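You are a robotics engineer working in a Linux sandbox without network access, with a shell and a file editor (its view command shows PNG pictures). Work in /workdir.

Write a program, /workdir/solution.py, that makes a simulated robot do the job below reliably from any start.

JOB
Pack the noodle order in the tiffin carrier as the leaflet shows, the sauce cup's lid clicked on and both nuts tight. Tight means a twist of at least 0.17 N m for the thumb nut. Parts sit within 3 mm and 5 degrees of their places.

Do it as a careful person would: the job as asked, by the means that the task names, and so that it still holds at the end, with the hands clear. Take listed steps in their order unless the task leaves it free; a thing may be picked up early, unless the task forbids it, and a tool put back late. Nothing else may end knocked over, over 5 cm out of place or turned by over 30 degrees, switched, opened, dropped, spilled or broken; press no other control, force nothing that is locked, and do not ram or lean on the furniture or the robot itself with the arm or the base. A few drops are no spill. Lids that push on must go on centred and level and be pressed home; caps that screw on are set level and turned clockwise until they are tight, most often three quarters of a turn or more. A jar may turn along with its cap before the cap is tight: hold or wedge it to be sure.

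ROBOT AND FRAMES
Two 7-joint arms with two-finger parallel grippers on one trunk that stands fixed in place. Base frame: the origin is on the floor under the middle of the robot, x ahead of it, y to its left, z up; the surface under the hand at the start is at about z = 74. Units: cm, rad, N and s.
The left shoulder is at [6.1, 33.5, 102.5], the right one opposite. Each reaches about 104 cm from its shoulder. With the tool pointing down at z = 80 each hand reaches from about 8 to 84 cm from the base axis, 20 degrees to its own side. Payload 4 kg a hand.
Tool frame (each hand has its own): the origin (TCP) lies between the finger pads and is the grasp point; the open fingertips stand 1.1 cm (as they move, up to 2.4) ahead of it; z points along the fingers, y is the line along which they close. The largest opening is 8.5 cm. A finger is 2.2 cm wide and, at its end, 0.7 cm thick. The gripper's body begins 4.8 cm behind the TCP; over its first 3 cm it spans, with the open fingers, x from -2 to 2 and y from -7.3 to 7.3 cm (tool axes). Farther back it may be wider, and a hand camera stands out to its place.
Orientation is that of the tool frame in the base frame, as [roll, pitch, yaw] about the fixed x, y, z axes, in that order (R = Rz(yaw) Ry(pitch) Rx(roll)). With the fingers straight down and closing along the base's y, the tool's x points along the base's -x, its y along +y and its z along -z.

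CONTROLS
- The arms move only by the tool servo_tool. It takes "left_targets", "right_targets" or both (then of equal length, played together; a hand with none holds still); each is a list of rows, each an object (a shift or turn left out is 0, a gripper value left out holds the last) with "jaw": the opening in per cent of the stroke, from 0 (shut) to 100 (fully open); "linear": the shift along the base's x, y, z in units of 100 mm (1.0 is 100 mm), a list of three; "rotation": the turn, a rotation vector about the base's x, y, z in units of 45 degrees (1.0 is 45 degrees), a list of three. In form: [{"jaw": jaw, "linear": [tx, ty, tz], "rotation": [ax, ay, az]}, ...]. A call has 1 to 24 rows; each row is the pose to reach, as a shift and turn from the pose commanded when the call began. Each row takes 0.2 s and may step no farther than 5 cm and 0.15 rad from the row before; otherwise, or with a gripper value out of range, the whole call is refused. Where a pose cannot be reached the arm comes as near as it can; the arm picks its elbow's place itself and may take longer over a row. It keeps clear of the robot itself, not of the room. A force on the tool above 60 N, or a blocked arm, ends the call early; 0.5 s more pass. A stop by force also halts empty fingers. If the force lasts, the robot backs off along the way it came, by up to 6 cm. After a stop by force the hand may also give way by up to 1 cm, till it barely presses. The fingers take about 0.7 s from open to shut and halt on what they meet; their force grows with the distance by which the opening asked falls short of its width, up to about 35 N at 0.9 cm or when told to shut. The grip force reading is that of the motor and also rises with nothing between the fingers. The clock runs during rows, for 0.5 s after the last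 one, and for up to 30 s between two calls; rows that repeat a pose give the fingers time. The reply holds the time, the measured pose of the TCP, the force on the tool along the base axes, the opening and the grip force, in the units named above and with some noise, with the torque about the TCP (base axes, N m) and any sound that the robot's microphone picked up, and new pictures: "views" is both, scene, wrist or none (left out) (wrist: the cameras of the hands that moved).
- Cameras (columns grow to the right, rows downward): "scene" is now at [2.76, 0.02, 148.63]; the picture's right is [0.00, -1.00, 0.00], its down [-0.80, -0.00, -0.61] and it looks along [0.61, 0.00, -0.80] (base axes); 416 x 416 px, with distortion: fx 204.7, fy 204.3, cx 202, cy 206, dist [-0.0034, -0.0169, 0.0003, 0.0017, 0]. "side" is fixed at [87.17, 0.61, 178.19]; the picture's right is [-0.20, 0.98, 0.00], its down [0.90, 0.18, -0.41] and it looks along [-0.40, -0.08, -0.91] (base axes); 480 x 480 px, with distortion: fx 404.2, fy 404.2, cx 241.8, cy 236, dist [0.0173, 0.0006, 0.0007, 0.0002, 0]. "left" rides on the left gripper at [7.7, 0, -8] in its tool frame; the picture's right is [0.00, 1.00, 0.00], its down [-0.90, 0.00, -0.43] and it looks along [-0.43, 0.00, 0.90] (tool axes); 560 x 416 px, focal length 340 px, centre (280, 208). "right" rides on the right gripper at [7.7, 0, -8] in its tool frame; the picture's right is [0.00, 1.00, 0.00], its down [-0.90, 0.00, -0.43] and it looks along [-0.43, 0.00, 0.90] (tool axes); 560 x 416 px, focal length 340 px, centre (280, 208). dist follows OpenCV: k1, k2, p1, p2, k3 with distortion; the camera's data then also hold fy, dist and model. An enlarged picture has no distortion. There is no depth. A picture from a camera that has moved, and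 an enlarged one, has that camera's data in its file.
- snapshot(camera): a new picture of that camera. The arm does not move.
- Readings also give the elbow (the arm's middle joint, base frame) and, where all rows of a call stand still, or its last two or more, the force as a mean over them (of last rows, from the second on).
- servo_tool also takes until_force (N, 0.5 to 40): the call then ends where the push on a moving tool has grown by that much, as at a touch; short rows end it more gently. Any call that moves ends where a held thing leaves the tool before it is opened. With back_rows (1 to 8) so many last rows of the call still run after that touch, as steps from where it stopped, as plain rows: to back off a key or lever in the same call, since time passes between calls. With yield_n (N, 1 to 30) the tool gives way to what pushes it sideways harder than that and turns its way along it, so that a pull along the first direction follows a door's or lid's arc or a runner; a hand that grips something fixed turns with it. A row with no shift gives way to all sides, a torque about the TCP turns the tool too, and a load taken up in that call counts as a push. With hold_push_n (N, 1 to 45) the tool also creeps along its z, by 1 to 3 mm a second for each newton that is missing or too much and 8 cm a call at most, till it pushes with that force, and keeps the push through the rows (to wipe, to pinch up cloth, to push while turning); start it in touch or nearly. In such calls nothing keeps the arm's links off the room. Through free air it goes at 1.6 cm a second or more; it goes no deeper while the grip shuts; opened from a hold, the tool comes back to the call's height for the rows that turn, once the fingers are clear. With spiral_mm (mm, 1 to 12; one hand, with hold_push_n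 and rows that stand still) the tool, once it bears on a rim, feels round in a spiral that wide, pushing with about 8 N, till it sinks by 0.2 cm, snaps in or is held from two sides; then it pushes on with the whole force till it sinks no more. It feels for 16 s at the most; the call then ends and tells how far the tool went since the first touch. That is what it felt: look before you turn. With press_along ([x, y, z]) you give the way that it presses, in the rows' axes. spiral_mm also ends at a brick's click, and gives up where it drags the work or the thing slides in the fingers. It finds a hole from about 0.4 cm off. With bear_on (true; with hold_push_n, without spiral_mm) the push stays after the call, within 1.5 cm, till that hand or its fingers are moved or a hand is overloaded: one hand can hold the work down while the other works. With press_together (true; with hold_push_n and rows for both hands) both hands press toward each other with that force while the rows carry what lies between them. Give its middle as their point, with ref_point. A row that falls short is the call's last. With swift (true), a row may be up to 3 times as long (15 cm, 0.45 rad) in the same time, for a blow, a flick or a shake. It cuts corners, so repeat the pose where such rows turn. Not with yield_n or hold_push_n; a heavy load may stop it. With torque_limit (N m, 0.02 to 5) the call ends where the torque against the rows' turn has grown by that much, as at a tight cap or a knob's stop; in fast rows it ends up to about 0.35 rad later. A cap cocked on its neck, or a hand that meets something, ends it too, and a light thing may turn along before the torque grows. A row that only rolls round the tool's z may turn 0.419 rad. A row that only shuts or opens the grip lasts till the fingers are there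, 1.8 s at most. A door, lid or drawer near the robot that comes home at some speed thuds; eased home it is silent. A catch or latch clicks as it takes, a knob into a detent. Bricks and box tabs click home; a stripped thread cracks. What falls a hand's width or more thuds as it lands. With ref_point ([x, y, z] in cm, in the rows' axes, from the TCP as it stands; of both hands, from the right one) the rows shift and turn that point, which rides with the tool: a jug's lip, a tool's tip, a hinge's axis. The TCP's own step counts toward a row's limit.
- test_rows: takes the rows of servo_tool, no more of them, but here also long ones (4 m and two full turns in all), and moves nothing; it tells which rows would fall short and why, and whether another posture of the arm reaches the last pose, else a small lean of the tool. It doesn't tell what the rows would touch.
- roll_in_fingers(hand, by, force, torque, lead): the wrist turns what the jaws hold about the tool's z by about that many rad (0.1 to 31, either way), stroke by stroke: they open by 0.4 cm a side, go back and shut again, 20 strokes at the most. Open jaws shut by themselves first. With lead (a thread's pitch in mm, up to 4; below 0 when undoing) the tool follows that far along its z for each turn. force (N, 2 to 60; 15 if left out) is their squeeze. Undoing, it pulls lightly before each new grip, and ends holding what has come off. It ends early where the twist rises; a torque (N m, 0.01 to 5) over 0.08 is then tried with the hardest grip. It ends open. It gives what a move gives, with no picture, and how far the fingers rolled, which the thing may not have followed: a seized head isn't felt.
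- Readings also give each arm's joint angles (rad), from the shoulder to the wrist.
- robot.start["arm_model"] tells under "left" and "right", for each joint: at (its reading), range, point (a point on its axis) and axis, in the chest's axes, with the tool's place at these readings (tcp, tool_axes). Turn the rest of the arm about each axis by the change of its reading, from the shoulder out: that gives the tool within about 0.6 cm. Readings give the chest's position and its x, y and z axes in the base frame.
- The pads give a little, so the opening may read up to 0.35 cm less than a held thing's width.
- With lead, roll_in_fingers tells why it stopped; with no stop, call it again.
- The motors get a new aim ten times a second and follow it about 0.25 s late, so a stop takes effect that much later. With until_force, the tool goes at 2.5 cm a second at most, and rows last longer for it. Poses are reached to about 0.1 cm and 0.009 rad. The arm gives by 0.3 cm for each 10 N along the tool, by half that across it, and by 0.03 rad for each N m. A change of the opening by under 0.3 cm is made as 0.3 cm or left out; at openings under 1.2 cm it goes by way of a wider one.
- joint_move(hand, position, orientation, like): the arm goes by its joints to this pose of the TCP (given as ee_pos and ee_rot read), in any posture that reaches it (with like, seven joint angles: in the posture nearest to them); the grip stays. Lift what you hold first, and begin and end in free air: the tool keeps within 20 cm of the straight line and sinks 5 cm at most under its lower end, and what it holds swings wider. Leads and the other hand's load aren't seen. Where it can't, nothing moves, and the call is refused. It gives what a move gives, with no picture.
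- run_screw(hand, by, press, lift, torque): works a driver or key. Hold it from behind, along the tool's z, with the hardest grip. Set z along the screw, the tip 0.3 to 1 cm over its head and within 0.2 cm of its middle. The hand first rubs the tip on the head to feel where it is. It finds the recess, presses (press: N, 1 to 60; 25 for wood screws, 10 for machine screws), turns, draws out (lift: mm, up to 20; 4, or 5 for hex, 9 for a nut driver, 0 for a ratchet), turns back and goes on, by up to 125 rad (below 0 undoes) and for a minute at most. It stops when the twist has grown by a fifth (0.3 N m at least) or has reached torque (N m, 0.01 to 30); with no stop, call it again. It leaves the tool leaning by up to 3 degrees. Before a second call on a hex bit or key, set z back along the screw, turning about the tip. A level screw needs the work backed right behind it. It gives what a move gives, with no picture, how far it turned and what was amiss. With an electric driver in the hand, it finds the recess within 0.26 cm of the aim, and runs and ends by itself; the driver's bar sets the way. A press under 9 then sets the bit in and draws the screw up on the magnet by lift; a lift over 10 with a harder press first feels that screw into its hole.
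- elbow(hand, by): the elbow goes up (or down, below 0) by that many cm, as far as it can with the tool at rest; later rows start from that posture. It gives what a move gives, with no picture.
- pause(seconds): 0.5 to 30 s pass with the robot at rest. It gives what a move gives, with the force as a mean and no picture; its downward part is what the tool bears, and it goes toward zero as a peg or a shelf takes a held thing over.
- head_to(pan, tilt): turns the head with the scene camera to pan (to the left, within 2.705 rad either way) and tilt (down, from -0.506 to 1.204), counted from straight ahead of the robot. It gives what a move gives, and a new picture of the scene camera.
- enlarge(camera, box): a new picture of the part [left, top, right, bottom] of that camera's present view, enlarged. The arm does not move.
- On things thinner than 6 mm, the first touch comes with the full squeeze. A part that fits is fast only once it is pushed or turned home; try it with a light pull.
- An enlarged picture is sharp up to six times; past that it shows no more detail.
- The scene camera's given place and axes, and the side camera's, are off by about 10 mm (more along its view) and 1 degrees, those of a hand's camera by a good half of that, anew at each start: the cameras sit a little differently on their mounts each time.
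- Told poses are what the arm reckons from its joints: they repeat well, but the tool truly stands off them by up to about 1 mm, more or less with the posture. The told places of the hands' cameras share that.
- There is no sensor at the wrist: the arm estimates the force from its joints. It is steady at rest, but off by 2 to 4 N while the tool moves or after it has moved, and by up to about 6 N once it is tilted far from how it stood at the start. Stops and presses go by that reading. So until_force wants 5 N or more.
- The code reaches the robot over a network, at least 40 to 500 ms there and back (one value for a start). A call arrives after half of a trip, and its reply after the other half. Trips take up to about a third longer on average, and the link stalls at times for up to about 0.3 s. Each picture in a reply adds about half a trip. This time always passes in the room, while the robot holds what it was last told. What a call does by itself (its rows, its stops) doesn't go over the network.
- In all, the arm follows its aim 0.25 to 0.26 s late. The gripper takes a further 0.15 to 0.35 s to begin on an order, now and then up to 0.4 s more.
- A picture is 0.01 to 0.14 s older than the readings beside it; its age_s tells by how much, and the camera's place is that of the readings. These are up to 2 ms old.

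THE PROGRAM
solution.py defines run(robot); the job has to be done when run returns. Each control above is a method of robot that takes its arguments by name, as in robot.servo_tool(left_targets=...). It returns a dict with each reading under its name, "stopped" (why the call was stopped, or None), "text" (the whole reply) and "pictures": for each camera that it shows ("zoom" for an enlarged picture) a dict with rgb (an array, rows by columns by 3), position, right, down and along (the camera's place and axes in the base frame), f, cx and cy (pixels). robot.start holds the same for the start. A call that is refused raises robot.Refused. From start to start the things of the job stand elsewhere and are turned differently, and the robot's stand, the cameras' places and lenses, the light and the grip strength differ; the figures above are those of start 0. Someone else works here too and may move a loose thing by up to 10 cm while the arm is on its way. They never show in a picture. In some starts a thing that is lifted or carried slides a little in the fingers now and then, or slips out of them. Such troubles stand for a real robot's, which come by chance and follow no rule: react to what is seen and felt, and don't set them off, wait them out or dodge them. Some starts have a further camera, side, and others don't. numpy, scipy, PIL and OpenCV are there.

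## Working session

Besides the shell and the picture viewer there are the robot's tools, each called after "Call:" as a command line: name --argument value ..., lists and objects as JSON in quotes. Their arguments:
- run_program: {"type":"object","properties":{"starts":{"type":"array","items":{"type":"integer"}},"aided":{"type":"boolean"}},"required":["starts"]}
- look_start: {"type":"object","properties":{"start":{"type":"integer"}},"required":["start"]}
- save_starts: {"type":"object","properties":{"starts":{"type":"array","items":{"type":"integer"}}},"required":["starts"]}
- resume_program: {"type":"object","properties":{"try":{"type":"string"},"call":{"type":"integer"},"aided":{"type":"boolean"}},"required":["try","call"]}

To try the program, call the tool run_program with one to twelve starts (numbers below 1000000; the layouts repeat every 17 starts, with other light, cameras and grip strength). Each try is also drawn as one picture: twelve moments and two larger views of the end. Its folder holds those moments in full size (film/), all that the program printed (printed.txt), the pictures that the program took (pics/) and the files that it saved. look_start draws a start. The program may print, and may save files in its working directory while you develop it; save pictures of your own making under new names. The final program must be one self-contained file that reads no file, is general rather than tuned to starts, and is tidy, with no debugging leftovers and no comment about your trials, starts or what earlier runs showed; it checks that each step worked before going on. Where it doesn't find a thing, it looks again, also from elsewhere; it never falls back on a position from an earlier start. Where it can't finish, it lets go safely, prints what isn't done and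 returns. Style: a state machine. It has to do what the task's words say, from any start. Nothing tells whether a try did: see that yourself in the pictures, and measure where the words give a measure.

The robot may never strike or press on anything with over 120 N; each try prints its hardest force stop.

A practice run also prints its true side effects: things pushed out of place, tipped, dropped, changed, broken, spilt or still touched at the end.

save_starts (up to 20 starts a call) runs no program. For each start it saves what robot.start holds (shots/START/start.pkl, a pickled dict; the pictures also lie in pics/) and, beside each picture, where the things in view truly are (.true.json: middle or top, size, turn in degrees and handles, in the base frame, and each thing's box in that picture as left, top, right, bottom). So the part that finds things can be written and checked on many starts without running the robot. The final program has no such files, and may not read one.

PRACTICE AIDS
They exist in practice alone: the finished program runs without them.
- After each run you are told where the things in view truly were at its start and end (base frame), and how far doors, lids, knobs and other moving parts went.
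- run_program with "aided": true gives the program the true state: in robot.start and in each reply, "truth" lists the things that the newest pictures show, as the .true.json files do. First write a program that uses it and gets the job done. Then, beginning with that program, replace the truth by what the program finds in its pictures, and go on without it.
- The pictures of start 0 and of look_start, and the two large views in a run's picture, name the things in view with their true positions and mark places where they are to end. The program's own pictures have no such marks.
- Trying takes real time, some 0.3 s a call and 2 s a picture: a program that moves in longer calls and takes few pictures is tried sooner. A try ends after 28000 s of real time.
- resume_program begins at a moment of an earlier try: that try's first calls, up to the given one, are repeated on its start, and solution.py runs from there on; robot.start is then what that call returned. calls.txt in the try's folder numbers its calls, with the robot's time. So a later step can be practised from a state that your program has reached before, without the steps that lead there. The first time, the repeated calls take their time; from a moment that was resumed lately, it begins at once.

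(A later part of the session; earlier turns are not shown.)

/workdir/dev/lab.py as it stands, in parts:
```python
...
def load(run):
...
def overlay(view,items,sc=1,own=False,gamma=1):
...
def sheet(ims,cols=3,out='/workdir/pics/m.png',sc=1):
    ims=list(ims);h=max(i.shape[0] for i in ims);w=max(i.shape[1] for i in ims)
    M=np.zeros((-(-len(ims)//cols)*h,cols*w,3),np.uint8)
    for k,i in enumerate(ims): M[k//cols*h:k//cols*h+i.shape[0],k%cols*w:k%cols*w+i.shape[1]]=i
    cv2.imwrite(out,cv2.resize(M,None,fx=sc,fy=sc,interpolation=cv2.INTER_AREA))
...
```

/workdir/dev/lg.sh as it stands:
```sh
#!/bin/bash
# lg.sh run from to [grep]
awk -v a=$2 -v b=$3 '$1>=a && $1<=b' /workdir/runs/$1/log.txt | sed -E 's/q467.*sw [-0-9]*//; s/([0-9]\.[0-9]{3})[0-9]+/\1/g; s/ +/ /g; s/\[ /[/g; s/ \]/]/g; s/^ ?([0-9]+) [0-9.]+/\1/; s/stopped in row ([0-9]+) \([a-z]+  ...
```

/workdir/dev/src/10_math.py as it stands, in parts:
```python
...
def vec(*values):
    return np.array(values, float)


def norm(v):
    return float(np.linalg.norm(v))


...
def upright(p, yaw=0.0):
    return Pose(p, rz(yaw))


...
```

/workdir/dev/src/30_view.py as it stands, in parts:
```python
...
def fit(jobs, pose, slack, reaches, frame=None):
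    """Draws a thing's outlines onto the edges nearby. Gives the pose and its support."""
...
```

```bash
cd /workdir; ls runs/030_start38; L=1 dev/lg.sh 030_start38 436 500 | sed -E 's/ lean \[[^]]*\]//' | grep -v candidate; tail -30 runs/030_start38/calls.txt | cut -c1-200 | head -5; cat dev/lab.py
```

```text
calls.txt
film
film.png
log.txt
pics
printed.txt
solution.py
views.pkl
436 r [57.71 -8.06 94.84] yaw -43.6 F [-1.29 1.08 0.95] Tz -0.02 op 2.32 23.7 
437 r [57.72 -8.06 94.81] yaw -133.2 F [-1. 1.1 1.1] Tz -0.05 op 2.32 24.2 
438 r [57.67 -8.03 94.89] yaw -43.5 F [-1.84 0.38 1.34] Tz -0.05 op 2.4 22.9 
439 r [57.76 -8.03 94.87] yaw -133.1 F [-1.2 0.2 0.3] Tz 0.03 op 2.4 22.3 
440 r [57.68 -8.04 94.89] yaw -43.6 F [-0.29 0.21 2.1] Tz 0.17 op 2.32 23.7 
441 r [57.74 -8.04 94.87] yaw -133.1 F [-1.1 1.1 0.4] Tz 0.05 op 2.32 23.9 
442 r [57.66 -8.01 94.85] yaw -43.7 F [-1.18 -0.04 1.56] Tz -0.12 op 2.4 23.9 
443 r [57.7 -8. 94.85] yaw -74.8 F [-2.1 -1. 3.8] Tz 0.13 op 2.4 24.0 S8 TQ
444 r [57.7 -7.99 94.85] yaw -74.8 F [-2.07 -0.79 3.85] Tz 0.15 op 3.89 0.1 
445 l [57.81 6.18 95.1] yaw -90.3 F [-1.3 -2.38 0.78] Tz 0.10 op 3.92 0.1 
446 r [57.66 -7.98 97.35] yaw -74.8 F [-0.7 0.4 -2.1] Tz 0.00 op 3.89 0.1 
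447 l [57.84 6.15 97.65] yaw -90.2 F [-1.3 0. 1.4] Tz 0.06 op 3.92 0.1 
448 l [39.95 42.04 105.95] yaw -90.2 F [-1.5 0.3 0.2] Tz 0.02 op 3.92 0.1 
449 r [57.79 -8.02 97.09] yaw -89.4 F [-2.1 0.3 0.7] Tz 0.13 op 8.48 0.1 
450 match 0.84 <57.74 -8.03 92.27 yaw 89.8 tilt 0.0> moved [0. -0. 0.14] [-0. -0. -0.]
450 TRUTH thumb nut [57.7, -8.0, 92.9] -125.0 0 [92.2, 93.6]
450 TRUTH thumb nut [57.9, 5.6, 92.9] -95.0 0 [92.2, 93.6]
450 TRUTH tiffin frame [57.8, -1.2, 83.6] 89.0 0 [74.0, 93.3]
450 == TIGHTEN first nut
451 r [39.9 -42.02 105.96] yaw -89.5 F [-1. 3.1 3.3] Tz 0.00 op 8.48 0.1 
452 l [49.28 23.04 101.34] yaw 175.9 F [-0.7 0.2 1.7] Tz 0.03 op 8.53 0.2 
453 l [57.75 5.66 97.09] yaw 90.0 F [-1.8 -0.2 1.2] Tz 0.04 op 8.53 0.1 
454 match 0.56 <57.76 -1.37 74.00 yaw 90.0 tilt 0.0> moved [-0.03 -0.23 -0.] [-0. -0. 0.27]
454 match 0.55 <57.76 -1.36 74.00 yaw 90.1 tilt 0.0> moved [-0.03 -0.22 0.] [0. -0. 0.36]
454 TRUTH tiffin frame [57.8, -1.2, 83.6] 89.0 0 [74.0, 93.3]
455 match 0.80 <57.88 5.42 92.36 yaw 90.0 tilt 0.0> moved [0.12 -0.01 -0.] [-0. -0. -0.]
455 TRUTH thumb nut [57.7, -8.0, 92.9] -125.0 0 [92.2, 93.6]
455 TRUTH thumb nut [57.9, 5.6, 92.9] -95.0 0 [92.2, 93.6]
456 r [49.27 -24.64 101.82] yaw 176.7 F [-2. 0.5 1.1] Tz 0.11 op 3.32 0.1 
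457 r [57.77 -8.71 98.02] yaw 90.2 F [-3.2 3. 2.3] Tz -0.19 op 3.32 0.0 
458 l [57.92 5.47 96.87] yaw 135.6 F [0.3 1.4 3.1] Tz 0.01 op 3.27 0.0 
459 r [57.8 -8.72 95.16] yaw 90.3 F [-2.8 -0.2 1.] Tz 0.08 op 3.32 0.0 
460 l [57.93 5.39 94.8] yaw 135.5 F [-0.2 -0.6 3.1] Tz 0.06 op 3.27 0.0 
461 l [57.9 5.53 94.87] yaw 135.7 F [0. -0.47 1.85] Tz 0.10 op 2.4 23.6 
462 l [57.85 5.51 94.84] yaw 46.6 F [-0.3 3.8 1.2] Tz 0.15 op 2.4 24.1 
463 l [57.97 5.43 94.87] yaw 135.7 F [-0.79 -0.64 1.13] Tz 0.04 op 2.32 23.9 
464 l [57.84 5.41 94.87] yaw 46.1 F [-2.9 3.5 1.2] Tz 0.05 op 2.32 24.0 
465 l [57.97 5.46 94.83] yaw 135.6 F [-0.88 1.68 1.32] Tz 0.03 op 2.4 22.4 
466 l [57.88 5.46 94.82] yaw 46.1 F [-1.8 2.5 2.2] Tz 0.01 op 2.4 22.3 
467 l [58.05 5.45 94.91] yaw 136.0 F [0.01 0.55 1.8] Tz 0.03 op 2.32 24.2 
468 l [57.84 5.44 94.86] yaw 46.4 F [-0.5 3.1 2.] Tz 0.01 op 2.32 23.6 
469 l [58.06 5.45 94.9] yaw 135.7 F [1.12 0.84 2.99] Tz -0.01 op 2.4 22.9 
470 l [57.86 5.43 94.86] yaw 46.0 F [-3.3 3.8 2.2] Tz 0.08 op 2.4 22.8 
471 l [58.1 5.42 94.91] yaw 136.1 F [-1.6 -0.34 2.] Tz 0.06 op 2.32 23.9 
472 l [57.85 5.39 94.88] yaw 46.1 F [-2.9 2.3 4.] Tz 0.19 op 2.32 24.3 
473 l [58.09 5.44 94.79] yaw 136.1 F [-0.4 0.32 0.33] Tz 0.10 op 2.4 22.8 
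474 l [58. 5.33 94.78] yaw 79.3 F [-1.4 -1.5 3.1] Tz -0.09 op 2.27 20.5 S14 TQ
475 l [57.99 5.33 94.78] yaw 77.6 F [-2.4 -0.6 1.7] Tz -0.10 op 2.27 20.9 S2 TQ
476 l [57.98 5.32 94.78] yaw 76.1 F [-1.7 0.6 1.4] Tz 0.01 op 2.27 20.5 S2 TQ
477 l [57.98 5.32 94.78] yaw 76.3 F [-1.14 0.19 1.44] Tz 0.11 op 3.92 0.0 
478 r [57.8 -8.73 95.15] yaw 90.3 F [-2.69 1.47 -0.04] Tz 0.03 op 3.92 0.1 
479 l [57.96 5.22 97.31] yaw 76.3 F [-1.4 -0.3 1.1] Tz 0.01 op 3.92 0.0 
480 r [57.76 -8.73 97.69] yaw 90.3 F [-3.3 3.5 0.5] Tz -0.19 op 3.92 0.1 
481 r [39.94 -42. 106.] yaw 90.0 F [-1. 1.1 0.9] Tz 0.11 op 3.92 0.0 
482 l [57.88 5.55 97.02] yaw 89.9 F [-0.5 -1.7 1.7] Tz 0.09 op 8.53 0.1 
483 match 0.38 <57.92 5.43 92.35 yaw 90.0 tilt 0.0> moved [0.05 0. 0.17] [-0. 0. -0.]
483 match 0.84 <58.05 5.46 92.24 yaw 90.0 tilt 0.0> moved [0.17 0.04 0.06] [-0. 0. 0.]
483 TRUTH thumb nut [57.7, -8.0, 92.9] -126.0 0 [92.2, 93.6]
483 TRUTH thumb nut [58.1, 5.6, 92.8] 41.0 0 [92.1, 93.5]
483 TRUTH tiffin frame [57.9, -1.2, 83.6] 88.0 0 [74.0, 93.3]
483 == FINISH
484 l [40.01 41.98 106.03] yaw 89.9 F [-1.5 -1.7 1.8] Tz 0.06 op 8.53 0.1 
455 1099.6 s enlarge
456 1103.5 s servo_tool
457 1106.9 s servo_tool
458 1109.3 s servo_tool
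459 1111.5 s servo_tool
# offline access to the sources: from lab import *
import glob,pickle,os,sys
_src=''.join(open(f).read() for f in sorted(glob.glob('/workdir/dev/src/*.py')) if '05_debug' not in f)
QUIET=[False]
def dbg(*a):
    if not QUIET[0]: print(*a)
_TAG=['']
def _truth(*a): pass
open('/tmp/all_src.py','w').write(_src)
exec(compile(_src,'/tmp/all_src.py','exec'))
np.set_printoptions(precision=3,suppress=True,linewidth=170)
def load(run):
    path=glob.glob('/workdir/runs/%s*/views.pkl'%run)[0] if not os.path.exists(run) else run
    out=[]
    with open(path,'rb') as f:
        while True:
            try: d=pickle.load(f)
            except EOFError: break
            v=View(dict(rgb=cv2.imdecode(d['png'],1),f=d['f'],cx=d['c'][0]+.5,cy=d['c'][1]+.5),Pose(*d['tool']),Pose(*d['mount']) if 'mount' in d else CAMERA)
            v.opening=d['opening']
            if d['tag']!='pads': v.cover(finger_hull(v.opening),v.tool)
            v.call,v.tag,v.side,v.truth=d['call'],d['tag'],d['side'],d['truth'];out.append(v)
    return out
def overlay(view,items,sc=1,own=False,gamma=1):
    im=cv2.resize(view.rgb[...,::-1].copy(),None,fx=sc,fy=sc,interpolation=cv2.INTER_CUBIC)
    if gamma!=1: im=(255*(im/255.)**gamma).astype('uint8')
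    if own: im[cv2.resize(view.clear,None,fx=sc,fy=sc)<.5,2]=110
    for outline,pose in items:
        t=Trace(outline,pose,view,.05)
        for p,pol in zip(t.pixels,t.polarity):
            cv2.circle(im,tuple((((p+.5)*sc-.5)*16).astype(int)),14,{0:(255,0,255),1:(0,255,0),-1:(255,255,0)}[int(pol)],-1,cv2.LINE_AA,4)
    cv2.putText(im,'%s %s'%(getattr(view,'call',''),getattr(view,'tag','')),(3,14),0,.45,(0,255,255),1)
    return im
def sheet(ims,cols=3,out='/workdir/pics/m.png',sc=1):
    ims=list(ims);h=max(i.shape[0] for i in ims);w=max(i.shape[1] for i in ims)
    M=np.zeros((-(-len(ims)//cols)*h,cols*w,3),np.uint8)
    for k,i in enumerate(ims): M[k//cols*h:k//cols*h+i.shape[0],k%cols*w:k%cols*w+i.shape[1]]=i
    cv2.imwrite(out,cv2.resize(M,None,fx=sc,fy=sc,interpolation=cv2.INTER_AREA))
def view_from(d):
    v=View(dict(rgb=cv2.imdecode(d['png'],1),f=d['f'],cx=d['c'][0]+.5,cy=d['c'][1]+.5),Pose(*d['tool']),Pose(*d['mount']))
    v.opening=d['opening']; v.cover(finger_hull(v.opening),v.tool)
    v.call,v.tag,v.side,v.truth,v.run=d['call'],d['tag'],d['side'],d['truth'],d.get('run'); return v
def true_of(v,name):
    t=[t for t in v.truth or [] if t['name']==name]
    return t[0] if t else None
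```

```bash
cd /workdir; cat dev/src/30_view.py; sed -n 1,200p dev/src/40_parts.py | grep -n -i -A12 "nut" | head -90
```

```text
# ---------------------------------------------------------------- pictures

class View:
    """A picture of a hand's camera, with the pose of that hand."""

    def __init__(self, picture, tool, mount):
        self.rgb = np.ascontiguousarray(picture['rgb'])
        self.f, self.centre = picture['f'], vec(picture['cx'], picture['cy']) - 0.5
        self.tool, self.mount = tool, mount
        self.log = cv2.GaussianBlur(np.log(self.rgb.astype(np.float32) + 25), (0, 0), 0.7)
        self.maps = {}
        self.clear = np.pad(np.ones(np.array(self.rgb.shape[:2]) - 6, np.float32), 3)

    @property
    def camera(self):
        return self.tool @ self.mount

    def pixels(self, local):
        return self.centre + self.f * local[..., :2] / np.maximum(local[..., 2:], 0.5)

    def project(self, points):
        return self.pixels(self.camera.inv()(points))

    def sample(self, image, pixels):
        return cv2.remap(image, pixels.astype(np.float32), None, cv2.INTER_LINEAR)

    def shows(self, points):
        return self.sample(self.clear, self.project(points)[None])[0] > 0.5

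    def cover(self, hull, pose):
        """Leaves out the part of the picture that this hull fills."""
        for row in hull:
            corners = self.project(pose(skin_of([row + vec(0, 0, 0, 0.08, 0.08, 0.08, 0)], 1.5 if row[6] else 20)))
            cv2.fillConvexPoly(self.clear, cv2.convexHull(corners.round().astype(np.int32)), 0)
        self.maps = {}
        return self

    def blended(self, weights):
        """This view in a blend of its colours that sets a food off as a light patch without texture."""
        view, blend = copy.copy(self), cv2.GaussianBlur(self.log @ np.float32(weights), (0, 0), 0.7)
        blend = np.minimum(blend - np.percentile(blend, 25), 0.4)
        view.log, view.maps = np.dstack([blend] * 3).astype(np.float32), {}
        return view

    def grain(self, blur):
        """Which way the edges run at each pixel, as a doubled angle, spread over about so many pixels."""
        level = round(2 * math.log2(max(blur, 1)))
        if level not in self.maps:
            dx, dy = (cv2.Sobel(self.log, -1, a, b, scale=1 / 8) for a, b in ((1, 0), (0, 1)))
            xx, yy, xy = (dx * dx).sum(2), (dy * dy).sum(2), (dx * dy).sum(2)
            grain = np.dstack([xx - yy, 2 * xy]) * (self.clear / (xx + yy + 0.025 ** 2))[..., None]
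            spread = 2 ** (level / 2)
            self.maps[level] = cv2.GaussianBlur(grain, (0, 0), spread) * math.hypot(1, spread / 1.5)
        return self.maps[level]

    def tone(self):
        """Red over green, blue over green and brightness at each pixel, compared with the table's."""
        if 'tone' not in self.maps:
            red, green, blue = cv2.split(self.log)
            tone = np.dstack([red - green, blue - green, green])
            table = TABLETOP[self.shows(TABLETOP)]
            samples = self.sample(tone, self.project(table)[None])[0] if len(table) > 20 else tone[self.clear > 0]
            self.maps['tone'] = tone - np.median(samples, axis=0)
        return self.maps['tone']

    def likeness(self, colour, pixels):
        """How much these pixels are of the colour, and which of them show."""
        (middle, spread), shown = COLOURS[colour], self.sample(self.clear, pixels)
        unlike = (abs(self.sample(self.tone(), pixels) - middle) / spread).max(2)
        return np.array([np.clip((1.6 - unlike) / 0.6, 0, 1) * shown, shown])

    def contrast(self, pixels, normals, polarity, offsets):
        """The strength of an edge at these offsets, half a pixel apart, along each normal."""
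        steps = np.r_[offsets[0] - 0.5, offsets, offsets[-1] + 0.5]
        centres = pixels[:, None] + steps[:, None] * normals[:, None]
        along = 1.5 * np.c_[-normals[:, 1], normals[:, 0]][:, None]
        profile = sum(self.sample(self.log, centres + k * along) for k in (-1, 0, 1)) / 3
        slope = profile[:, 2:] - profile[:, :-2]
        wrong = (polarity[:, None] * slope.sum(2) < 0) | (self.sample(self.clear, centres[:, 1:-1]) < 1)
        return np.where(wrong, 0, np.linalg.norm(slope, axis=2))


def nudged(pose, frame, step):
    """The pose after a step: a shift along and a turn about the frame's axes."""
    return frame @ Pose(step[:3], turned(step[3:])) @ frame.inv() @ pose


def lattice(extent, spacing, *directions):
    """Steps that shift along the directions, up to the extent either way."""
    ticks = np.arange(-extent, extent + spacing / 2, spacing)
    shifts = np.array(list(itertools.product(ticks, repeat=len(directions)))) @ np.array(directions)
    return np.c_[shifts, 0 * shifts]


def evidence(jobs, pose, steps, blur, frame=None, patches=()):
    """How well the views bear a thing out at each of these steps from the pose, give or take blur (cm).

    jobs holds pairs of an outline and a view, patches pairs of points on the thing and their colour.
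    """
    frame = frame or Pose(pose.p)
    turns = frame.R @ Rotation.from_rotvec(steps[:, 3:]).as_matrix() @ frame.R.T
    axes, origins = turns @ pose.R, frame(steps[:, :3]) + turns @ (pose.p - frame.p)
    total, weight = np.zeros(len(steps)), np.full(len(steps), 0.3)
    for outline, view in jobs:
        camera = view.camera
        edges = outline(pose.inv()(camera.p))
        seen_at = camera.inv()(origins)
        extent = np.linalg.norm(edges[:, :3], axis=1).max()
        near = (abs(seen_at[:, :2]) - extent < (seen_at[:, 2:] + extent) * FIELD).all(1)
        if not near.any():
            continue
        into_camera, seen_at = axes[near].transpose(0, 2, 1) @ camera.R, seen_at[near, None]
        points, tangents = edges[:, :3] @ into_camera + seen_at, edges[:, 3:6] @ into_camera
        u, v = np.moveaxis(unit(tangents[..., :2] * points[..., 2:] - points[..., :2] * tangents[..., 2:]), 2, 0)
        pixels = view.pixels(points)
        grain = view.sample(view.grain(blur * view.f / max(5, np.median(points[:, 0, 2]))), pixels)
        clear = view.sample(view.clear, pixels)
        share = clear.mean(1)
        score = (np.minimum(grain[..., 0] * (v * v - u * u) - 2 * grain[..., 1] * u * v, 1) * clear).mean(1)
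        for spots, colour in patches:
            like, shown = view.likeness(colour, view.pixels(spots @ into_camera + seen_at)).mean(2)
            score = np.maximum(score, 0) * (0.1 + 0.9 * like / np.maximum(shown, 0.3))
        total[near] += score * share
        weight[near] += share ** 2
    return total / weight


def search(jobs, pose, slack, blurs, frame=None, patches=(), count=300):
    """Tries many poses within the slack (cm, rad), ever closer round the best. Gives the pose and its evidence."""
    frame = frame or Pose(pose.p)
    slack = np.maximum(vec(*slack), 1e-7)
    dice = np.random.default_rng(0)
    best, spread, score = np.zeros(6), slack, np.zeros(1)
    for blur in blurs:
        steps = best + spread * np.r_[np.zeros((1, 6)), dice.normal(size=(count, 6))]
        score = evidence(jobs, pose, steps, blur, frame, patches)
        order = np.argsort(0.01 * ((steps / slack) ** 2).sum(1) - score)
        best, score = steps[order[0]], score[order[0]]
        spread = 0.3 * spread + 0.7 * np.sqrt(((steps[order[1:count // 20]] - best) ** 2).mean(0))
    return nudged(pose, frame, best), float(score)


class Trace:
    """An outline laid over a view, each sample matched to the likeliest edge within reach (cm)."""

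    def __init__(self, outline, pose, view, reach):
        camera = view.camera
        edges = outline(pose.inv()(camera.p))
        edges = edges[view.shows(pose(edges[:, :3]))]
        self.view, self.points, self.polarity = view, pose(edges[:, :3]), edges[:, 6]
        self.pixels = view.project(self.points)
        if len(edges):
            outward = np.cross(self.points - camera.p, edges[:, 3:6] @ pose.R.T) @ camera.R
            outward /= np.linalg.norm(outward[:, :2], axis=1, keepdims=True)
            scale = view.f / camera.inv()(self.points)[:, 2]
            span = reach * float(np.median(scale)) + 1.5
            self.gain = scale[:, None] * outward @ camera.R.T
            self.miss, strength = self.match(outward[:, :2], span)
            self.trust = np.clip((strength - 0.012) / 0.05, 0, 1)
            self.spread = np.full(len(edges), max(0.6, span / 5))
            self.borne_out = (abs(self.miss) < 0.8 + 0.02 * scale) & (strength > 0.03)

    def match(self, normals, span):
        offsets = np.arange(-math.ceil(span), math.ceil(span) + 0.1, 0.5)
        strength = self.view.contrast(self.pixels, normals, self.polarity, offsets)
        middle = strength[:, 1:-1]
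        peaks = np.where((middle >= strength[:, :-2]) & (middle > strength[:, 2:]), middle, 0)
        best = (np.sqrt(peaks) * np.exp(-(offsets[1:-1] / span) ** 2)).argmax(1)
        before, top, after = (strength[np.arange(len(best)), best + k] for k in range(3))
        shift = 0.25 * (before - after) / np.minimum(before - 2 * top + after, -1e-6)
        return offsets[best + 1] + np.clip(shift, -0.5, 0.5), peaks[np.arange(len(best)), best]

    def rows(self, frame):
        """How far each sample moves in the picture for a step in the frame's axes."""
        return np.c_[self.gain @ frame.R, np.cross(self.points - frame.p, self.gain) @ frame.R]


def traces_of(jobs, pose, reach):
    traces = [Trace(outline, pose, view, reach) for outline, view in jobs]
    return [trace for trace in traces if len(trace.points) > 3]


def support(traces):
    """The share of the samples that lies on edges."""
    return float(np.concatenate([t.borne_out for t in traces]).mean()) if traces else 0.0


def robust_step(traces, rows, slack, so_far):
    """The change of the unknowns that brings most samples onto their edges."""
    rows, slack = np.vstack(rows), np.maximum(vec(*slack), 1e-7)
    miss, trust, spread = (np.concatenate([getattr(t, name) for t in traces]) for name in ('miss', 'trust', 'spread'))
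    step = np.zeros(len(slack))
    for softness in (3, 2, 1, 1, 1):
        weight = trust / (1 + ((miss - rows @ step) / (softness * spread)) ** 2) ** 2 / (2 * spread) ** 2
        step = np.linalg.solve(rows.T @ (rows * weight[:, None]) + np.diag(slack ** -2),
                               rows.T @ (weight * miss) - so_far / slack ** 2)
    return step


def fit(jobs, pose, slack, reaches, frame=None):
    """Draws a thing's outlines onto the edges nearby. Gives the pose and its support."""
    frame = frame or Pose(pose.p)
    so_far, traces = np.zeros(6), []
    for reach in reaches:
        traces = traces_of(jobs, pose, reach)
        if traces:
            step = robust_step(traces, [t.rows(frame) for t in traces], slack, so_far)
            pose, frame, so_far = nudged(pose, frame, step), frame.moved(frame.R @ step[:3]), so_far + step
    return pose, support(traces)
13:CUP_TOP, CAP_TOP, NUT_TOP, NEST_TOP = 2.82, 1.0, 1.37, 2.95
14-BAR_TOP, GRIP_AXIS = 2.1, 6.22
15-LID_SEAT, HANDLE_SEAT = 15.0, 15.95
16:NUT_START, NUT_SEAT, THREAD_PITCH = 18.65, 18.05, 0.1
17-BOARD_TOP = 0.8
18-
19-# Colours as View.tone gives them, and by how much they vary.
20-COLOURS = {
21-    'green': ((-0.24, -0.17, -0.33), (0.15, 0.13, 0.45)),
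22-    'yellow': ((0.16, -0.50, -0.25), (0.08, 0.25, 0.35)),
23-    'red': ((0.48, -0.04, -0.75), (0.27, 0.09, 0.40)),
24-    'wood': ((0.26, -0.16, -0.40), (0.11, 0.10, 0.35)),
25-    'meat': ((0.12, -0.13, 0.00), (0.05, 0.06, 0.40)),
26-    'noodle': ((0.20, -0.65, 0.00), (0.08, 0.20, 0.45)),
27-    'sauce': ((0.68, -0.26, -0.40), (0.30, 0.26, 0.40)),
28-    'orange': ((0.41, -0.47, 0.10), (0.15, 0.30, 0.30)),
--
95:def nut_outline(eye):
96:    return np.vstack([lathe([(1.2, 0), (1.2, 1.27), (1.1, NUT_TOP)], 40, eye, 1), ring((0, 0, NUT_TOP), 0.34, 10, 1)])
97-
98-
99-def skewer_outline(eye):
100-    centres = [vec(k * BALL_PITCH, 0, BALL_RADIUS) for k in (-1, 0, 1)]
101-    circle, pieces = ring((0, 0, 0), BALL_RADIUS, 36, -1), []
102-    for centre in centres:
103-        facing = turned(lean_between(UP, unit(eye - centre)))
104-        pieces.append(np.c_[circle[:, :3] @ facing.T + centre, circle[:, 3:6] @ facing.T, circle[:, 6]])
105-    ends = np.vstack([line((s * 4.0, 0, BALL_RADIUS), (s * 4.45, 0, BALL_RADIUS), 8) for s in SIDES])
106-    pieces.append(np.vstack([flank(ends, s * 0.15, eye) for s in SIDES]))
107-    for (k, edges), (other, centre) in itertools.product(enumerate(pieces), enumerate(centres)):
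108-        if k != other:
--
178:NUT = Shape(nut_outline, [puck(1.2, 0, NUT_TOP)], [(disc(0.7, 0.8), 'black')])
179-BOARD = Shape(board_outline, [block((-10, -4.25, 0), (10, 4.25, 0.5))],
180-              [(np.vstack([disc(3, BOARD_TOP, x) for x in (-6, 0, 6)]), 'white')], yaws=HALF_TURN)
181-LEAFLET = Shape(leaflet_outline, [block((-9.65, -21, 0), (25, 21, 26.5))],
182-                [(np.array([leaflet_face(a, up) for a in np.linspace(-0.95, 0.95, 10) for up in (0.03, 0.2)]), 'paper')],
183-                yaws=np.arange(-7, 8) * rad(4), skin=leaflet_skin())
184-
185-
186-class Part:
187-    """A thing on the table and where it was last seen."""
188-
189-    def __init__(self, name, shape, pose=None):
190-        self.name, self.shape, self.pose = name, shape, pose
```

```bash
cd /workdir; L=1 dev/lg.sh 030_start40 440 620 | sed -E 's/ lean \[[^]]*\]//' | grep -v "candidate\|op 3\.\|op 8\.\|op 4\." | cut -c1-120 | awk 'NR<125'
```

```text
440 r [55.75 -8.26 94.84] yaw -117.7 F [-1.8 -1.4 0.] Tz 0.05 op 2.37 21.9 S12 TQ
441 r [55.76 -8.4 94.86] yaw -164.4 F [0.9 -1. 0.3] Tz 0.03 op 2.37 21.7 
442 r [55.65 -8.28 94.87] yaw -73.0 F [-3.31 -2.15 2.97] Tz -0.16 op 2.37 21.9 
443 r [55.78 -8.26 94.78] yaw -162.5 F [-3.2 -1.2 -0.8] Tz -0.11 op 2.28 22.3 
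444 r [55.8 -8.38 94.96] yaw -73.4 F [-4.02 0.33 2.03] Tz -0.01 op 2.39 21.8 
445 r [55.87 -8.31 94.83] yaw -162.7 F [0. -1.5 -0.1] Tz 0.02 op 2.28 21.5 
446 r [55.74 -8.37 94.93] yaw -73.3 F [-1.96 -1.26 0.66] Tz -0.13 op 2.39 21.8 
447 r [55.86 -8.56 94.8] yaw -89.1 F [0.7 0.3 0.4] Tz -0.18 op 2.28 22.1 S6 TQ
448 r [55.63 -8.37 94.79] yaw -95.0 F [-1. 1.1 0.7] Tz -0.17 op 2.28 21.4 S3 TQ
455 match 0.36 <55.81 -8.32 92.56 yaw 60.9 tilt 0.0> moved [-0.03 -0.01 0.51] [-0. -0. 0.]
455 match 0.38 <55.78 -8.36 92.49 yaw 60.9 tilt 0.0> moved [-0.07 -0.05 0.44] [0. -0. 0.]
455 TRUTH thumb nut [55.6, -8.8, 92.6] -131.0 0 [91.9, 93.3]
455 TRUTH thumb nut [62.5, 3.0, 93.0] 109.0 0 [92.3, 93.7]
455 SETBACK the frame is not where it was
455 == RECOVER second nut
458 == FIND second nut
463 == TIGHTEN second nut
465 match 0.80 <59.12 -2.89 74.00 yaw 59.3 tilt 0.0> moved [0.07 -0.08 -0.] [0. -0. -0.36]
465 TRUTH tiffin frame [59.1, -2.9, 83.6] -120.0 0 [74.0, 93.3]
466 match 0.78 <55.64 -8.66 92.05 yaw 59.3 tilt 0.0> moved [-0.01 0.08 -0.] [-0. 0. 0.]
466 TRUTH thumb nut [55.6, -8.8, 92.6] -131.0 0 [91.9, 93.3]
466 TRUTH thumb nut [62.5, 3.0, 93.0] 109.0 0 [92.3, 93.7]
471 r [55.62 -8.67 94.86] yaw -74.3 F [-0.01 2.3 2.78] Tz -0.13 op 2.39 20.7 
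472 r [55.66 -8.62 94.85] yaw -97.7 F [-1.7 1.4 0.] Tz -0.18 op 2.28 18.6 S8 TQ
473 r [55.65 -8.64 94.84] yaw -100.0 F [-0.6 1.7 -0.7] Tz -0.20 op 2.28 19.3 S3 TQ
474 r [55.65 -8.64 94.84] yaw -102.1 F [0.2 0.9 -0.2] Tz -0.15 op 2.28 19.2 S3 TQ
481 match 0.82 <55.63 -8.66 92.05 yaw 59.3 tilt 0.0> moved [-0. -0. 0.] [0. -0. -0.]
481 TRUTH thumb nut [55.6, -8.8, 92.6] -137.0 0 [91.9, 93.3]
481 TRUTH thumb nut [62.5, 3.0, 93.0] 109.0 0 [92.3, 93.7]
481 TRUTH tiffin frame [59.1, -2.9, 83.6] -120.0 0 [74.0, 93.3]
481 == TIGHTEN first nut
485 match 0.66 <59.09 -2.90 74.00 yaw 60.5 tilt 0.0> moved [-0.03 -0.01 0.] [-0. -0. 1.14]
485 match 0.67 <59.09 -2.90 74.00 yaw 60.5 tilt 0.0> moved [-0.03 -0.01 -0.] [0. 0. 1.15]
485 TRUTH tiffin frame [59.1, -2.9, 83.6] -120.0 0 [74.0, 93.3]
486 match 0.84 <62.45 2.96 92.39 yaw 60.5 tilt 0.0> moved [0.01 -0.05 0.] [-0. 0. 0.]
486 TRUTH thumb nut [55.6, -8.8, 92.6] -137.0 0 [91.9, 93.3]
486 TRUTH thumb nut [62.5, 3.0, 93.0] 109.0 0 [92.3, 93.7]
492 l [62.51 2.97 94.98] yaw 105.5 F [-1.21 0.2 0.31] Tz 0.23 op 2.32 21.6 
493 l [62.49 2.95 94.97] yaw 81.3 F [-1.4 1.1 1.8] Tz 0.24 op 2.32 21.6 S7 TQ
494 l [62.46 3. 94.96] yaw 17.6 F [0. -0.5 0.2] Tz 0.16 op 2.32 21.6 
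495 l [62.53 3. 94.85] yaw 105.3 F [0.59 1. 0.42] Tz 0.29 op 2.39 20.6 
496 l [62.46 2.97 94.86] yaw 48.2 F [-0.6 0.6 -0.2] Tz 0.35 op 2.28 18.8 S15 TQ
497 l [62.44 3.01 94.86] yaw 14.7 F [-0.1 1. 0.8] Tz 0.35 op 2.28 19.0 
498 l [62.54 2.96 94.79] yaw 105.2 F [-0.2 1.88 0.87] Tz 0.20 op 2.39 21.2 
499 l [62.52 2.96 94.79] yaw 89.7 F [-1.3 1.6 0.3] Tz 0.20 op 2.39 20.9 S5 TQ
506 match 0.84 <62.48 2.95 92.36 yaw 60.5 tilt 0.0> moved [0.03 -0.01 0.05] [0. 0. -0.]
506 TRUTH thumb nut [55.6, -8.7, 92.6] -137.0 0 [91.9, 93.3]
506 TRUTH thumb nut [62.5, 3.0, 92.9] -73.0 0 [92.2, 93.6]
506 TRUTH tiffin frame [59.1, -2.9, 83.6] -121.0 0 [74.0, 93.3]
506 == TIGHTEN first nut
508 match 0.64 <59.09 -2.90 74.00 yaw 60.5 tilt 0.0> moved [0. -0. 0.] [0. 0. 0.]
508 match 0.64 <59.09 -2.91 74.00 yaw 60.5 tilt 0.0> moved [0. -0. -0.] [0. 0. 0.01]
508 TRUTH tiffin frame [59.1, -2.9, 83.6] -121.0 0 [74.0, 93.3]
509 match 0.80 <62.48 2.95 92.36 yaw 60.5 tilt 0.0> moved [0.04 -0.06 -0.] [0. -0. 0.]
509 TRUTH thumb nut [55.6, -8.7, 92.6] -137.0 0 [91.9, 93.3]
509 TRUTH thumb nut [62.5, 3.0, 92.9] -73.0 0 [92.2, 93.6]
514 l [62.55 2.87 94.85] yaw 106.4 F [-0.67 0.74 1.6] Tz 0.18 op 2.28 21.7 
515 l [62.52 2.87 94.85] yaw 97.9 F [0.3 0.7 0.5] Tz 0.16 op 2.28 21.6 S4 TQ
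516 l [62.48 2.9 94.82] yaw 74.0 F [-0.5 1.2 1.4] Tz 0.28 op 2.28 21.3 S8 TQ
517 l [62.5 2.96 94.81] yaw 15.1 F [-2. 2.7 0.8] Tz 0.27 op 2.28 21.3 
518 l [62.62 2.96 94.94] yaw 106.3 F [0.59 0.91 0.72] Tz 0.12 op 2.39 21.6 
519 l [62.62 2.97 94.93] yaw 100.4 F [-0.7 0.7 1.3] Tz 0.07 op 2.39 21.8 S3 TQ
526 match 0.68 <62.52 2.94 92.42 yaw 60.5 tilt 0.0> moved [0.04 -0.01 0.12] [0. 0. -0.]
526 match 0.82 <62.56 2.96 92.36 yaw 60.5 tilt 0.0> moved [0.08 0.01 0.05] [0. -0. -0.]
526 TRUTH thumb nut [55.6, -8.7, 92.6] -138.0 0 [91.9, 93.4]
526 TRUTH thumb nut [62.6, 3.0, 92.9] -169.0 0 [92.2, 93.6]
526 TRUTH tiffin frame [59.1, -2.9, 83.6] -121.0 0 [74.0, 93.3]
526 == TIGHTEN first nut
528 match 0.63 <59.14 -2.85 74.00 yaw 60.7 tilt 0.0> moved [0.05 0.06 -0.] [0. 0. 0.21]
528 match 0.64 <59.14 -2.85 74.00 yaw 60.7 tilt 0.0> moved [0.05 0.06 0.] [-0. -0. 0.21]
528 TRUTH tiffin frame [59.1, -2.9, 83.6] -121.0 0 [74.0, 93.3]
529 match 0.82 <62.55 2.96 92.36 yaw 60.7 tilt 0.0> moved [0.08 -0.12 0.] [0. 0. -0.]
529 TRUTH thumb nut [55.6, -8.7, 92.6] -138.0 0 [91.9, 93.4]
529 TRUTH thumb nut [62.6, 3.0, 92.9] -169.0 0 [92.2, 93.6]
534 l [62.6 3.01 94.83] yaw 106.0 F [-0.42 0.68 0.41] Tz 0.15 op 2.39 21.6 
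535 l [62.55 3.01 94.81] yaw 61.2 F [-1.6 0.4 -0.2] Tz 0.20 op 2.39 21.3 S12 TQ
536 l [62.52 3.05 94.8] yaw 14.9 F [-1.6 0.6 0.1] Tz 0.36 op 2.39 21.4 
537 l [62.64 2.95 94.89] yaw 106.1 F [-0.32 1.53 0.71] Tz 0.17 op 2.37 21.9 
538 l [62.63 3. 94.86] yaw 17.1 F [-0.5 2.8 1.6] Tz 0.04 op 2.28 21.9 
539 l [62.67 3. 94.91] yaw 106.2 F [-0.45 0.98 0.7] Tz 0.13 op 2.39 21.5 
540 l [62.64 3. 94.9] yaw 89.5 F [-1. 1.8 1.8] Tz 0.31 op 2.39 21.6 S6 TQ
541 l [62.68 3.03 94.9] yaw 17.5 F [-3.4 3.1 1.5] Tz 0.34 op 2.39 21.8 
542 l [62.71 3.01 94.97] yaw 106.5 F [0.92 1.02 0.32] Tz 0.25 op 2.32 21.7 
543 l [62.66 3.1 94.92] yaw 17.5 F [0. 3. 1.6] Tz 0.33 op 2.32 22.2 
544 l [62.6 2.96 94.91] yaw 106.1 F [0.79 1.24 0.75] Tz 0.14 op 2.39 22.0 
545 l [62.58 3.04 94.87] yaw 98.7 F [1.5 0.7 -1.3] Tz 0.11 op 2.37 21.9 S3 TQ
552 match 0.40 <62.52 2.99 92.64 yaw 60.7 tilt 0.0> moved [-0.03 0.02 0.42] [0. 0. 0.]
552 match 0.72 <62.48 3.09 92.49 yaw 60.7 tilt 0.0> moved [-0.07 0.13 0.26] [-0. -0. 0.]
552 TRUTH thumb nut [55.7, -8.5, 92.6] -137.0 0 [91.9, 93.4]
552 TRUTH thumb nut [62.6, 3.3, 92.8] -164.0 0 [92.1, 93.5]
552 TRUTH tiffin frame [59.2, -2.6, 83.6] -120.0 0 [74.0, 93.3]
552 == TIGHTEN first nut
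554 match 0.59 <59.21 -2.67 74.00 yaw 59.8 tilt 0.0> moved [0.07 0.18 0.] [-0. 0. -0.92]
554 match 0.58 <59.21 -2.67 74.00 yaw 59.8 tilt 0.0> moved [0.07 0.18 0.] [0. -0. -0.88]
554 TRUTH tiffin frame [59.2, -2.6, 83.6] -120.0 0 [74.0, 93.3]
555 match 0.60 <62.44 3.09 92.49 yaw 59.8 tilt 0.0> moved [-0.2 -0.12 -0.] [0. -0. -0.]
555 match 0.60 <62.44 3.08 92.49 yaw 59.8 tilt 0.0> moved [-0.2 -0.13 -0.] [-0. 0. 0.]
555 TRUTH thumb nut [55.7, -8.5, 92.6] -137.0 0 [91.9, 93.4]
555 TRUTH thumb nut [62.6, 3.3, 92.8] -164.0 0 [92.1, 93.5]
560 l [62.6 3.18 94.84] yaw 106.9 F [0.3 0.2 -0.14] Tz 0.24 op 2.39 21.6 
561 l [62.48 3.13 94.84] yaw 65.2 F [-0.5 2.3 0.6] Tz 0.14 op 2.39 22.2 S11 TQ
562 l [62.46 3.14 94.84] yaw 61.9 F [-0.6 1.4 0.7] Tz 0.23 op 2.39 22.0 S3 TQ
563 l [62.46 3.22 94.83] yaw 15.7 F [-1.5 2.9 0.3] Tz 0.30 op 2.39 20.9 
564 l [62.65 3.17 94.95] yaw 106.4 F [0.66 1.54 0.31] Tz 0.19 op 2.28 21.8 
565 l [62.65 3.16 94.91] yaw 82.5 F [-0.6 0.5 1.2] Tz 0.25 op 2.28 21.9 S7 TQ
572 match 0.56 <62.47 3.08 92.61 yaw 59.8 tilt 0.0> moved [0.03 -0.01 0.17] [0. -0. -0.]
572 match 0.64 <62.49 3.07 92.58 yaw 59.8 tilt 0.0> moved [0.06 -0.01 0.14] [0. 0. -0.]
572 TRUTH thumb nut [55.8, -8.4, 92.7] -137.0 0 [91.9, 93.4]
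572 TRUTH thumb nut [62.7, 3.3, 92.8] 84.0 0 [92.1, 93.5]
572 TRUTH tiffin frame [59.2, -2.6, 83.6] -121.0 0 [74.0, 93.3]
572 == TIGHTEN first nut
574 match 0.59 <59.34 -2.56 74.00 yaw 59.5 tilt 0.0> moved [0.12 0.11 0.] [-0. -0. -0.21]
574 match 0.62 <59.31 -2.59 74.00 yaw 59.5 tilt 0.0> moved [0.1 0.07 0.] [-0. 0. -0.26]
574 TRUTH tiffin frame [59.2, -2.6, 83.6] -121.0 0 [74.0, 93.3]
575 match 0.58 <62.49 3.05 92.61 yaw 59.5 tilt 0.0> moved [-0.29 -0.26 -0.] [0. 0. -0.]
575 match 0.58 <62.49 3.04 92.61 yaw 59.5 tilt 0.0> moved [-0.29 -0.26 0.] [-0. 0. 0.]
575 TRUTH thumb nut [55.8, -8.4, 92.7] -137.0 0 [91.9, 93.4]
575 TRUTH thumb nut [62.7, 3.3, 92.8] 84.0 0 [92.1, 93.5]
580 l [62.69 3.15 94.98] yaw 105.8 F [0.26 1.42 1.95] Tz 0.10 op 2.39 22.1 
581 l [62.68 3.16 94.96] yaw 99.3 F [-0.9 0.7 1.] Tz 0.26 op 2.39 21.7 S4 TQ
582 l [62.75 3.23 94.91] yaw 14.5 F [-0.9 3.1 -0.2] Tz 0.42 op 2.28 22.8 
583 l [62.64 3.19 95.04] yaw 105.6 F [2.04 1.51 1.39] Tz 0.37 op 2.39 21.9 
584 l [62.4 3.1 94.95] yaw 16.1 F [-3.4 3.2 0.6] Tz 0.27 op 2.2 22.0 
585 l [62.51 3.22 94.91] yaw 105.6 F [-3.8 2.01 0.96] Tz 0.10 op 0.8 21.2 
```

```bash
cd /workdir; cat > /tmp/v1.py <<'E'
from lab import *
ims=[]
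for run,calls in (('030_start40',(466,486,575)),('030_start7',(365,477,538))):
    V=load(run)
    for v in V:
        if v.call in calls:
            t=min([t for t in v.truth if t['name']=='thumb nut'],key=lambda t:norm(vec(*t['centre'])-v.tool.p))
            pose=upright(vec(*t['centre'][:2],t['foot_top_z'][0]))
            pose,sh=fit([(nut_outline,v)],pose,(.1,.1,.05,0,0,0),(.15,.1,.06,.04))
            print(run,v.call,pose,sh,t['centre'],t['foot_top_z'])
            ims.append(overlay(v,[(nut_outline,pose)],gamma=.6))
sheet(ims,3,sc=.8)
for s in (7,34,38,40,47,50):
    V=load('030_start%d'%s)
    print(s,[(t['centre'],t['yaw'],t['foot_top_z']) for t in V[-1].truth if t['name'] in('thumb nut','carrying handle')],[t['tilt'] for t in V[-1].truth if t['name']=='carrying handle'])
E
dev/py /tmp/v1.py
```

```text
030_start40 466 <55.58 -8.76 91.89 yaw 0.0 tilt 0.0> 1.0 [55.6, -8.8, 92.6] [91.9, 93.3]
030_start40 486 <62.49 3.02 92.30 yaw -0.0 tilt 0.0> 0.86 [62.5, 3.0, 93.0] [92.3, 93.7]
030_start40 575 <62.70 3.35 92.10 yaw -0.0 tilt 0.0> 0.8 [62.7, 3.3, 92.8] [92.1, 93.5]
030_start7 365 <58.81 5.11 92.59 yaw 0.0 tilt 0.0> 0.76 [58.8, 5.1, 93.3] [92.6, 94.0]
030_start7 477 <58.11 -8.67 91.91 yaw 0.0 tilt 0.0> 0.92 [58.1, -8.5, 92.7] [91.9, 93.4]
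030_start7 538 <59.20 5.43 92.09 yaw 0.0 tilt 0.0> 0.8 [59.2, 5.4, 92.8] [92.1, 93.5]
7 [([58.7, -1.4, 93.4], -95.0, [89.9, 97.0]), ([58.1, -8.1, 92.7], 164.0, [92.0, 93.4]), ([59.2, 5.4, 92.8], 40.0, [92.1, 93.5])] [0]
34 [([59.3, 0.7, 93.4], 110.0, [89.8, 97.0]), ([56.9, 7.1, 92.8], 177.0, [92.1, 93.5]), ([61.7, -5.7, 92.7], 155.0, [91.9, 93.4])] [1]
38 [([57.8, -1.2, 93.5], 89.0, [90.0, 97.0]), ([57.7, -8.0, 92.9], -126.0, [92.2, 93.6]), ([58.1, 5.6, 92.8], 41.0, [92.1, 93.5])] [0]
40 [([60.9, -1.0, 93.4], 56.0, [89.9, 97.0]), ([57.1, -6.5, 92.7], -141.0, [91.9, 93.4]), ([64.7, 4.8, 92.8], -39.0, [92.0, 93.5])] [0]
47 [([57.6, -9.5, 93.4], -97.0, [89.8, 97.0]), ([58.6, -2.9, 92.6], -110.0, [91.9, 93.3]), ([56.9, -16.4, 92.8], -158.0, [92.0, 93.5])] [1]
50 [([61.2, 4.7, 93.5], 68.0, [89.9, 97.0]), ([58.5, -1.6, 92.7], -84.0, [92.0, 93.5]), ([63.7, 11.0, 92.8], -156.0, [92.1, 93.5])] [0]
```

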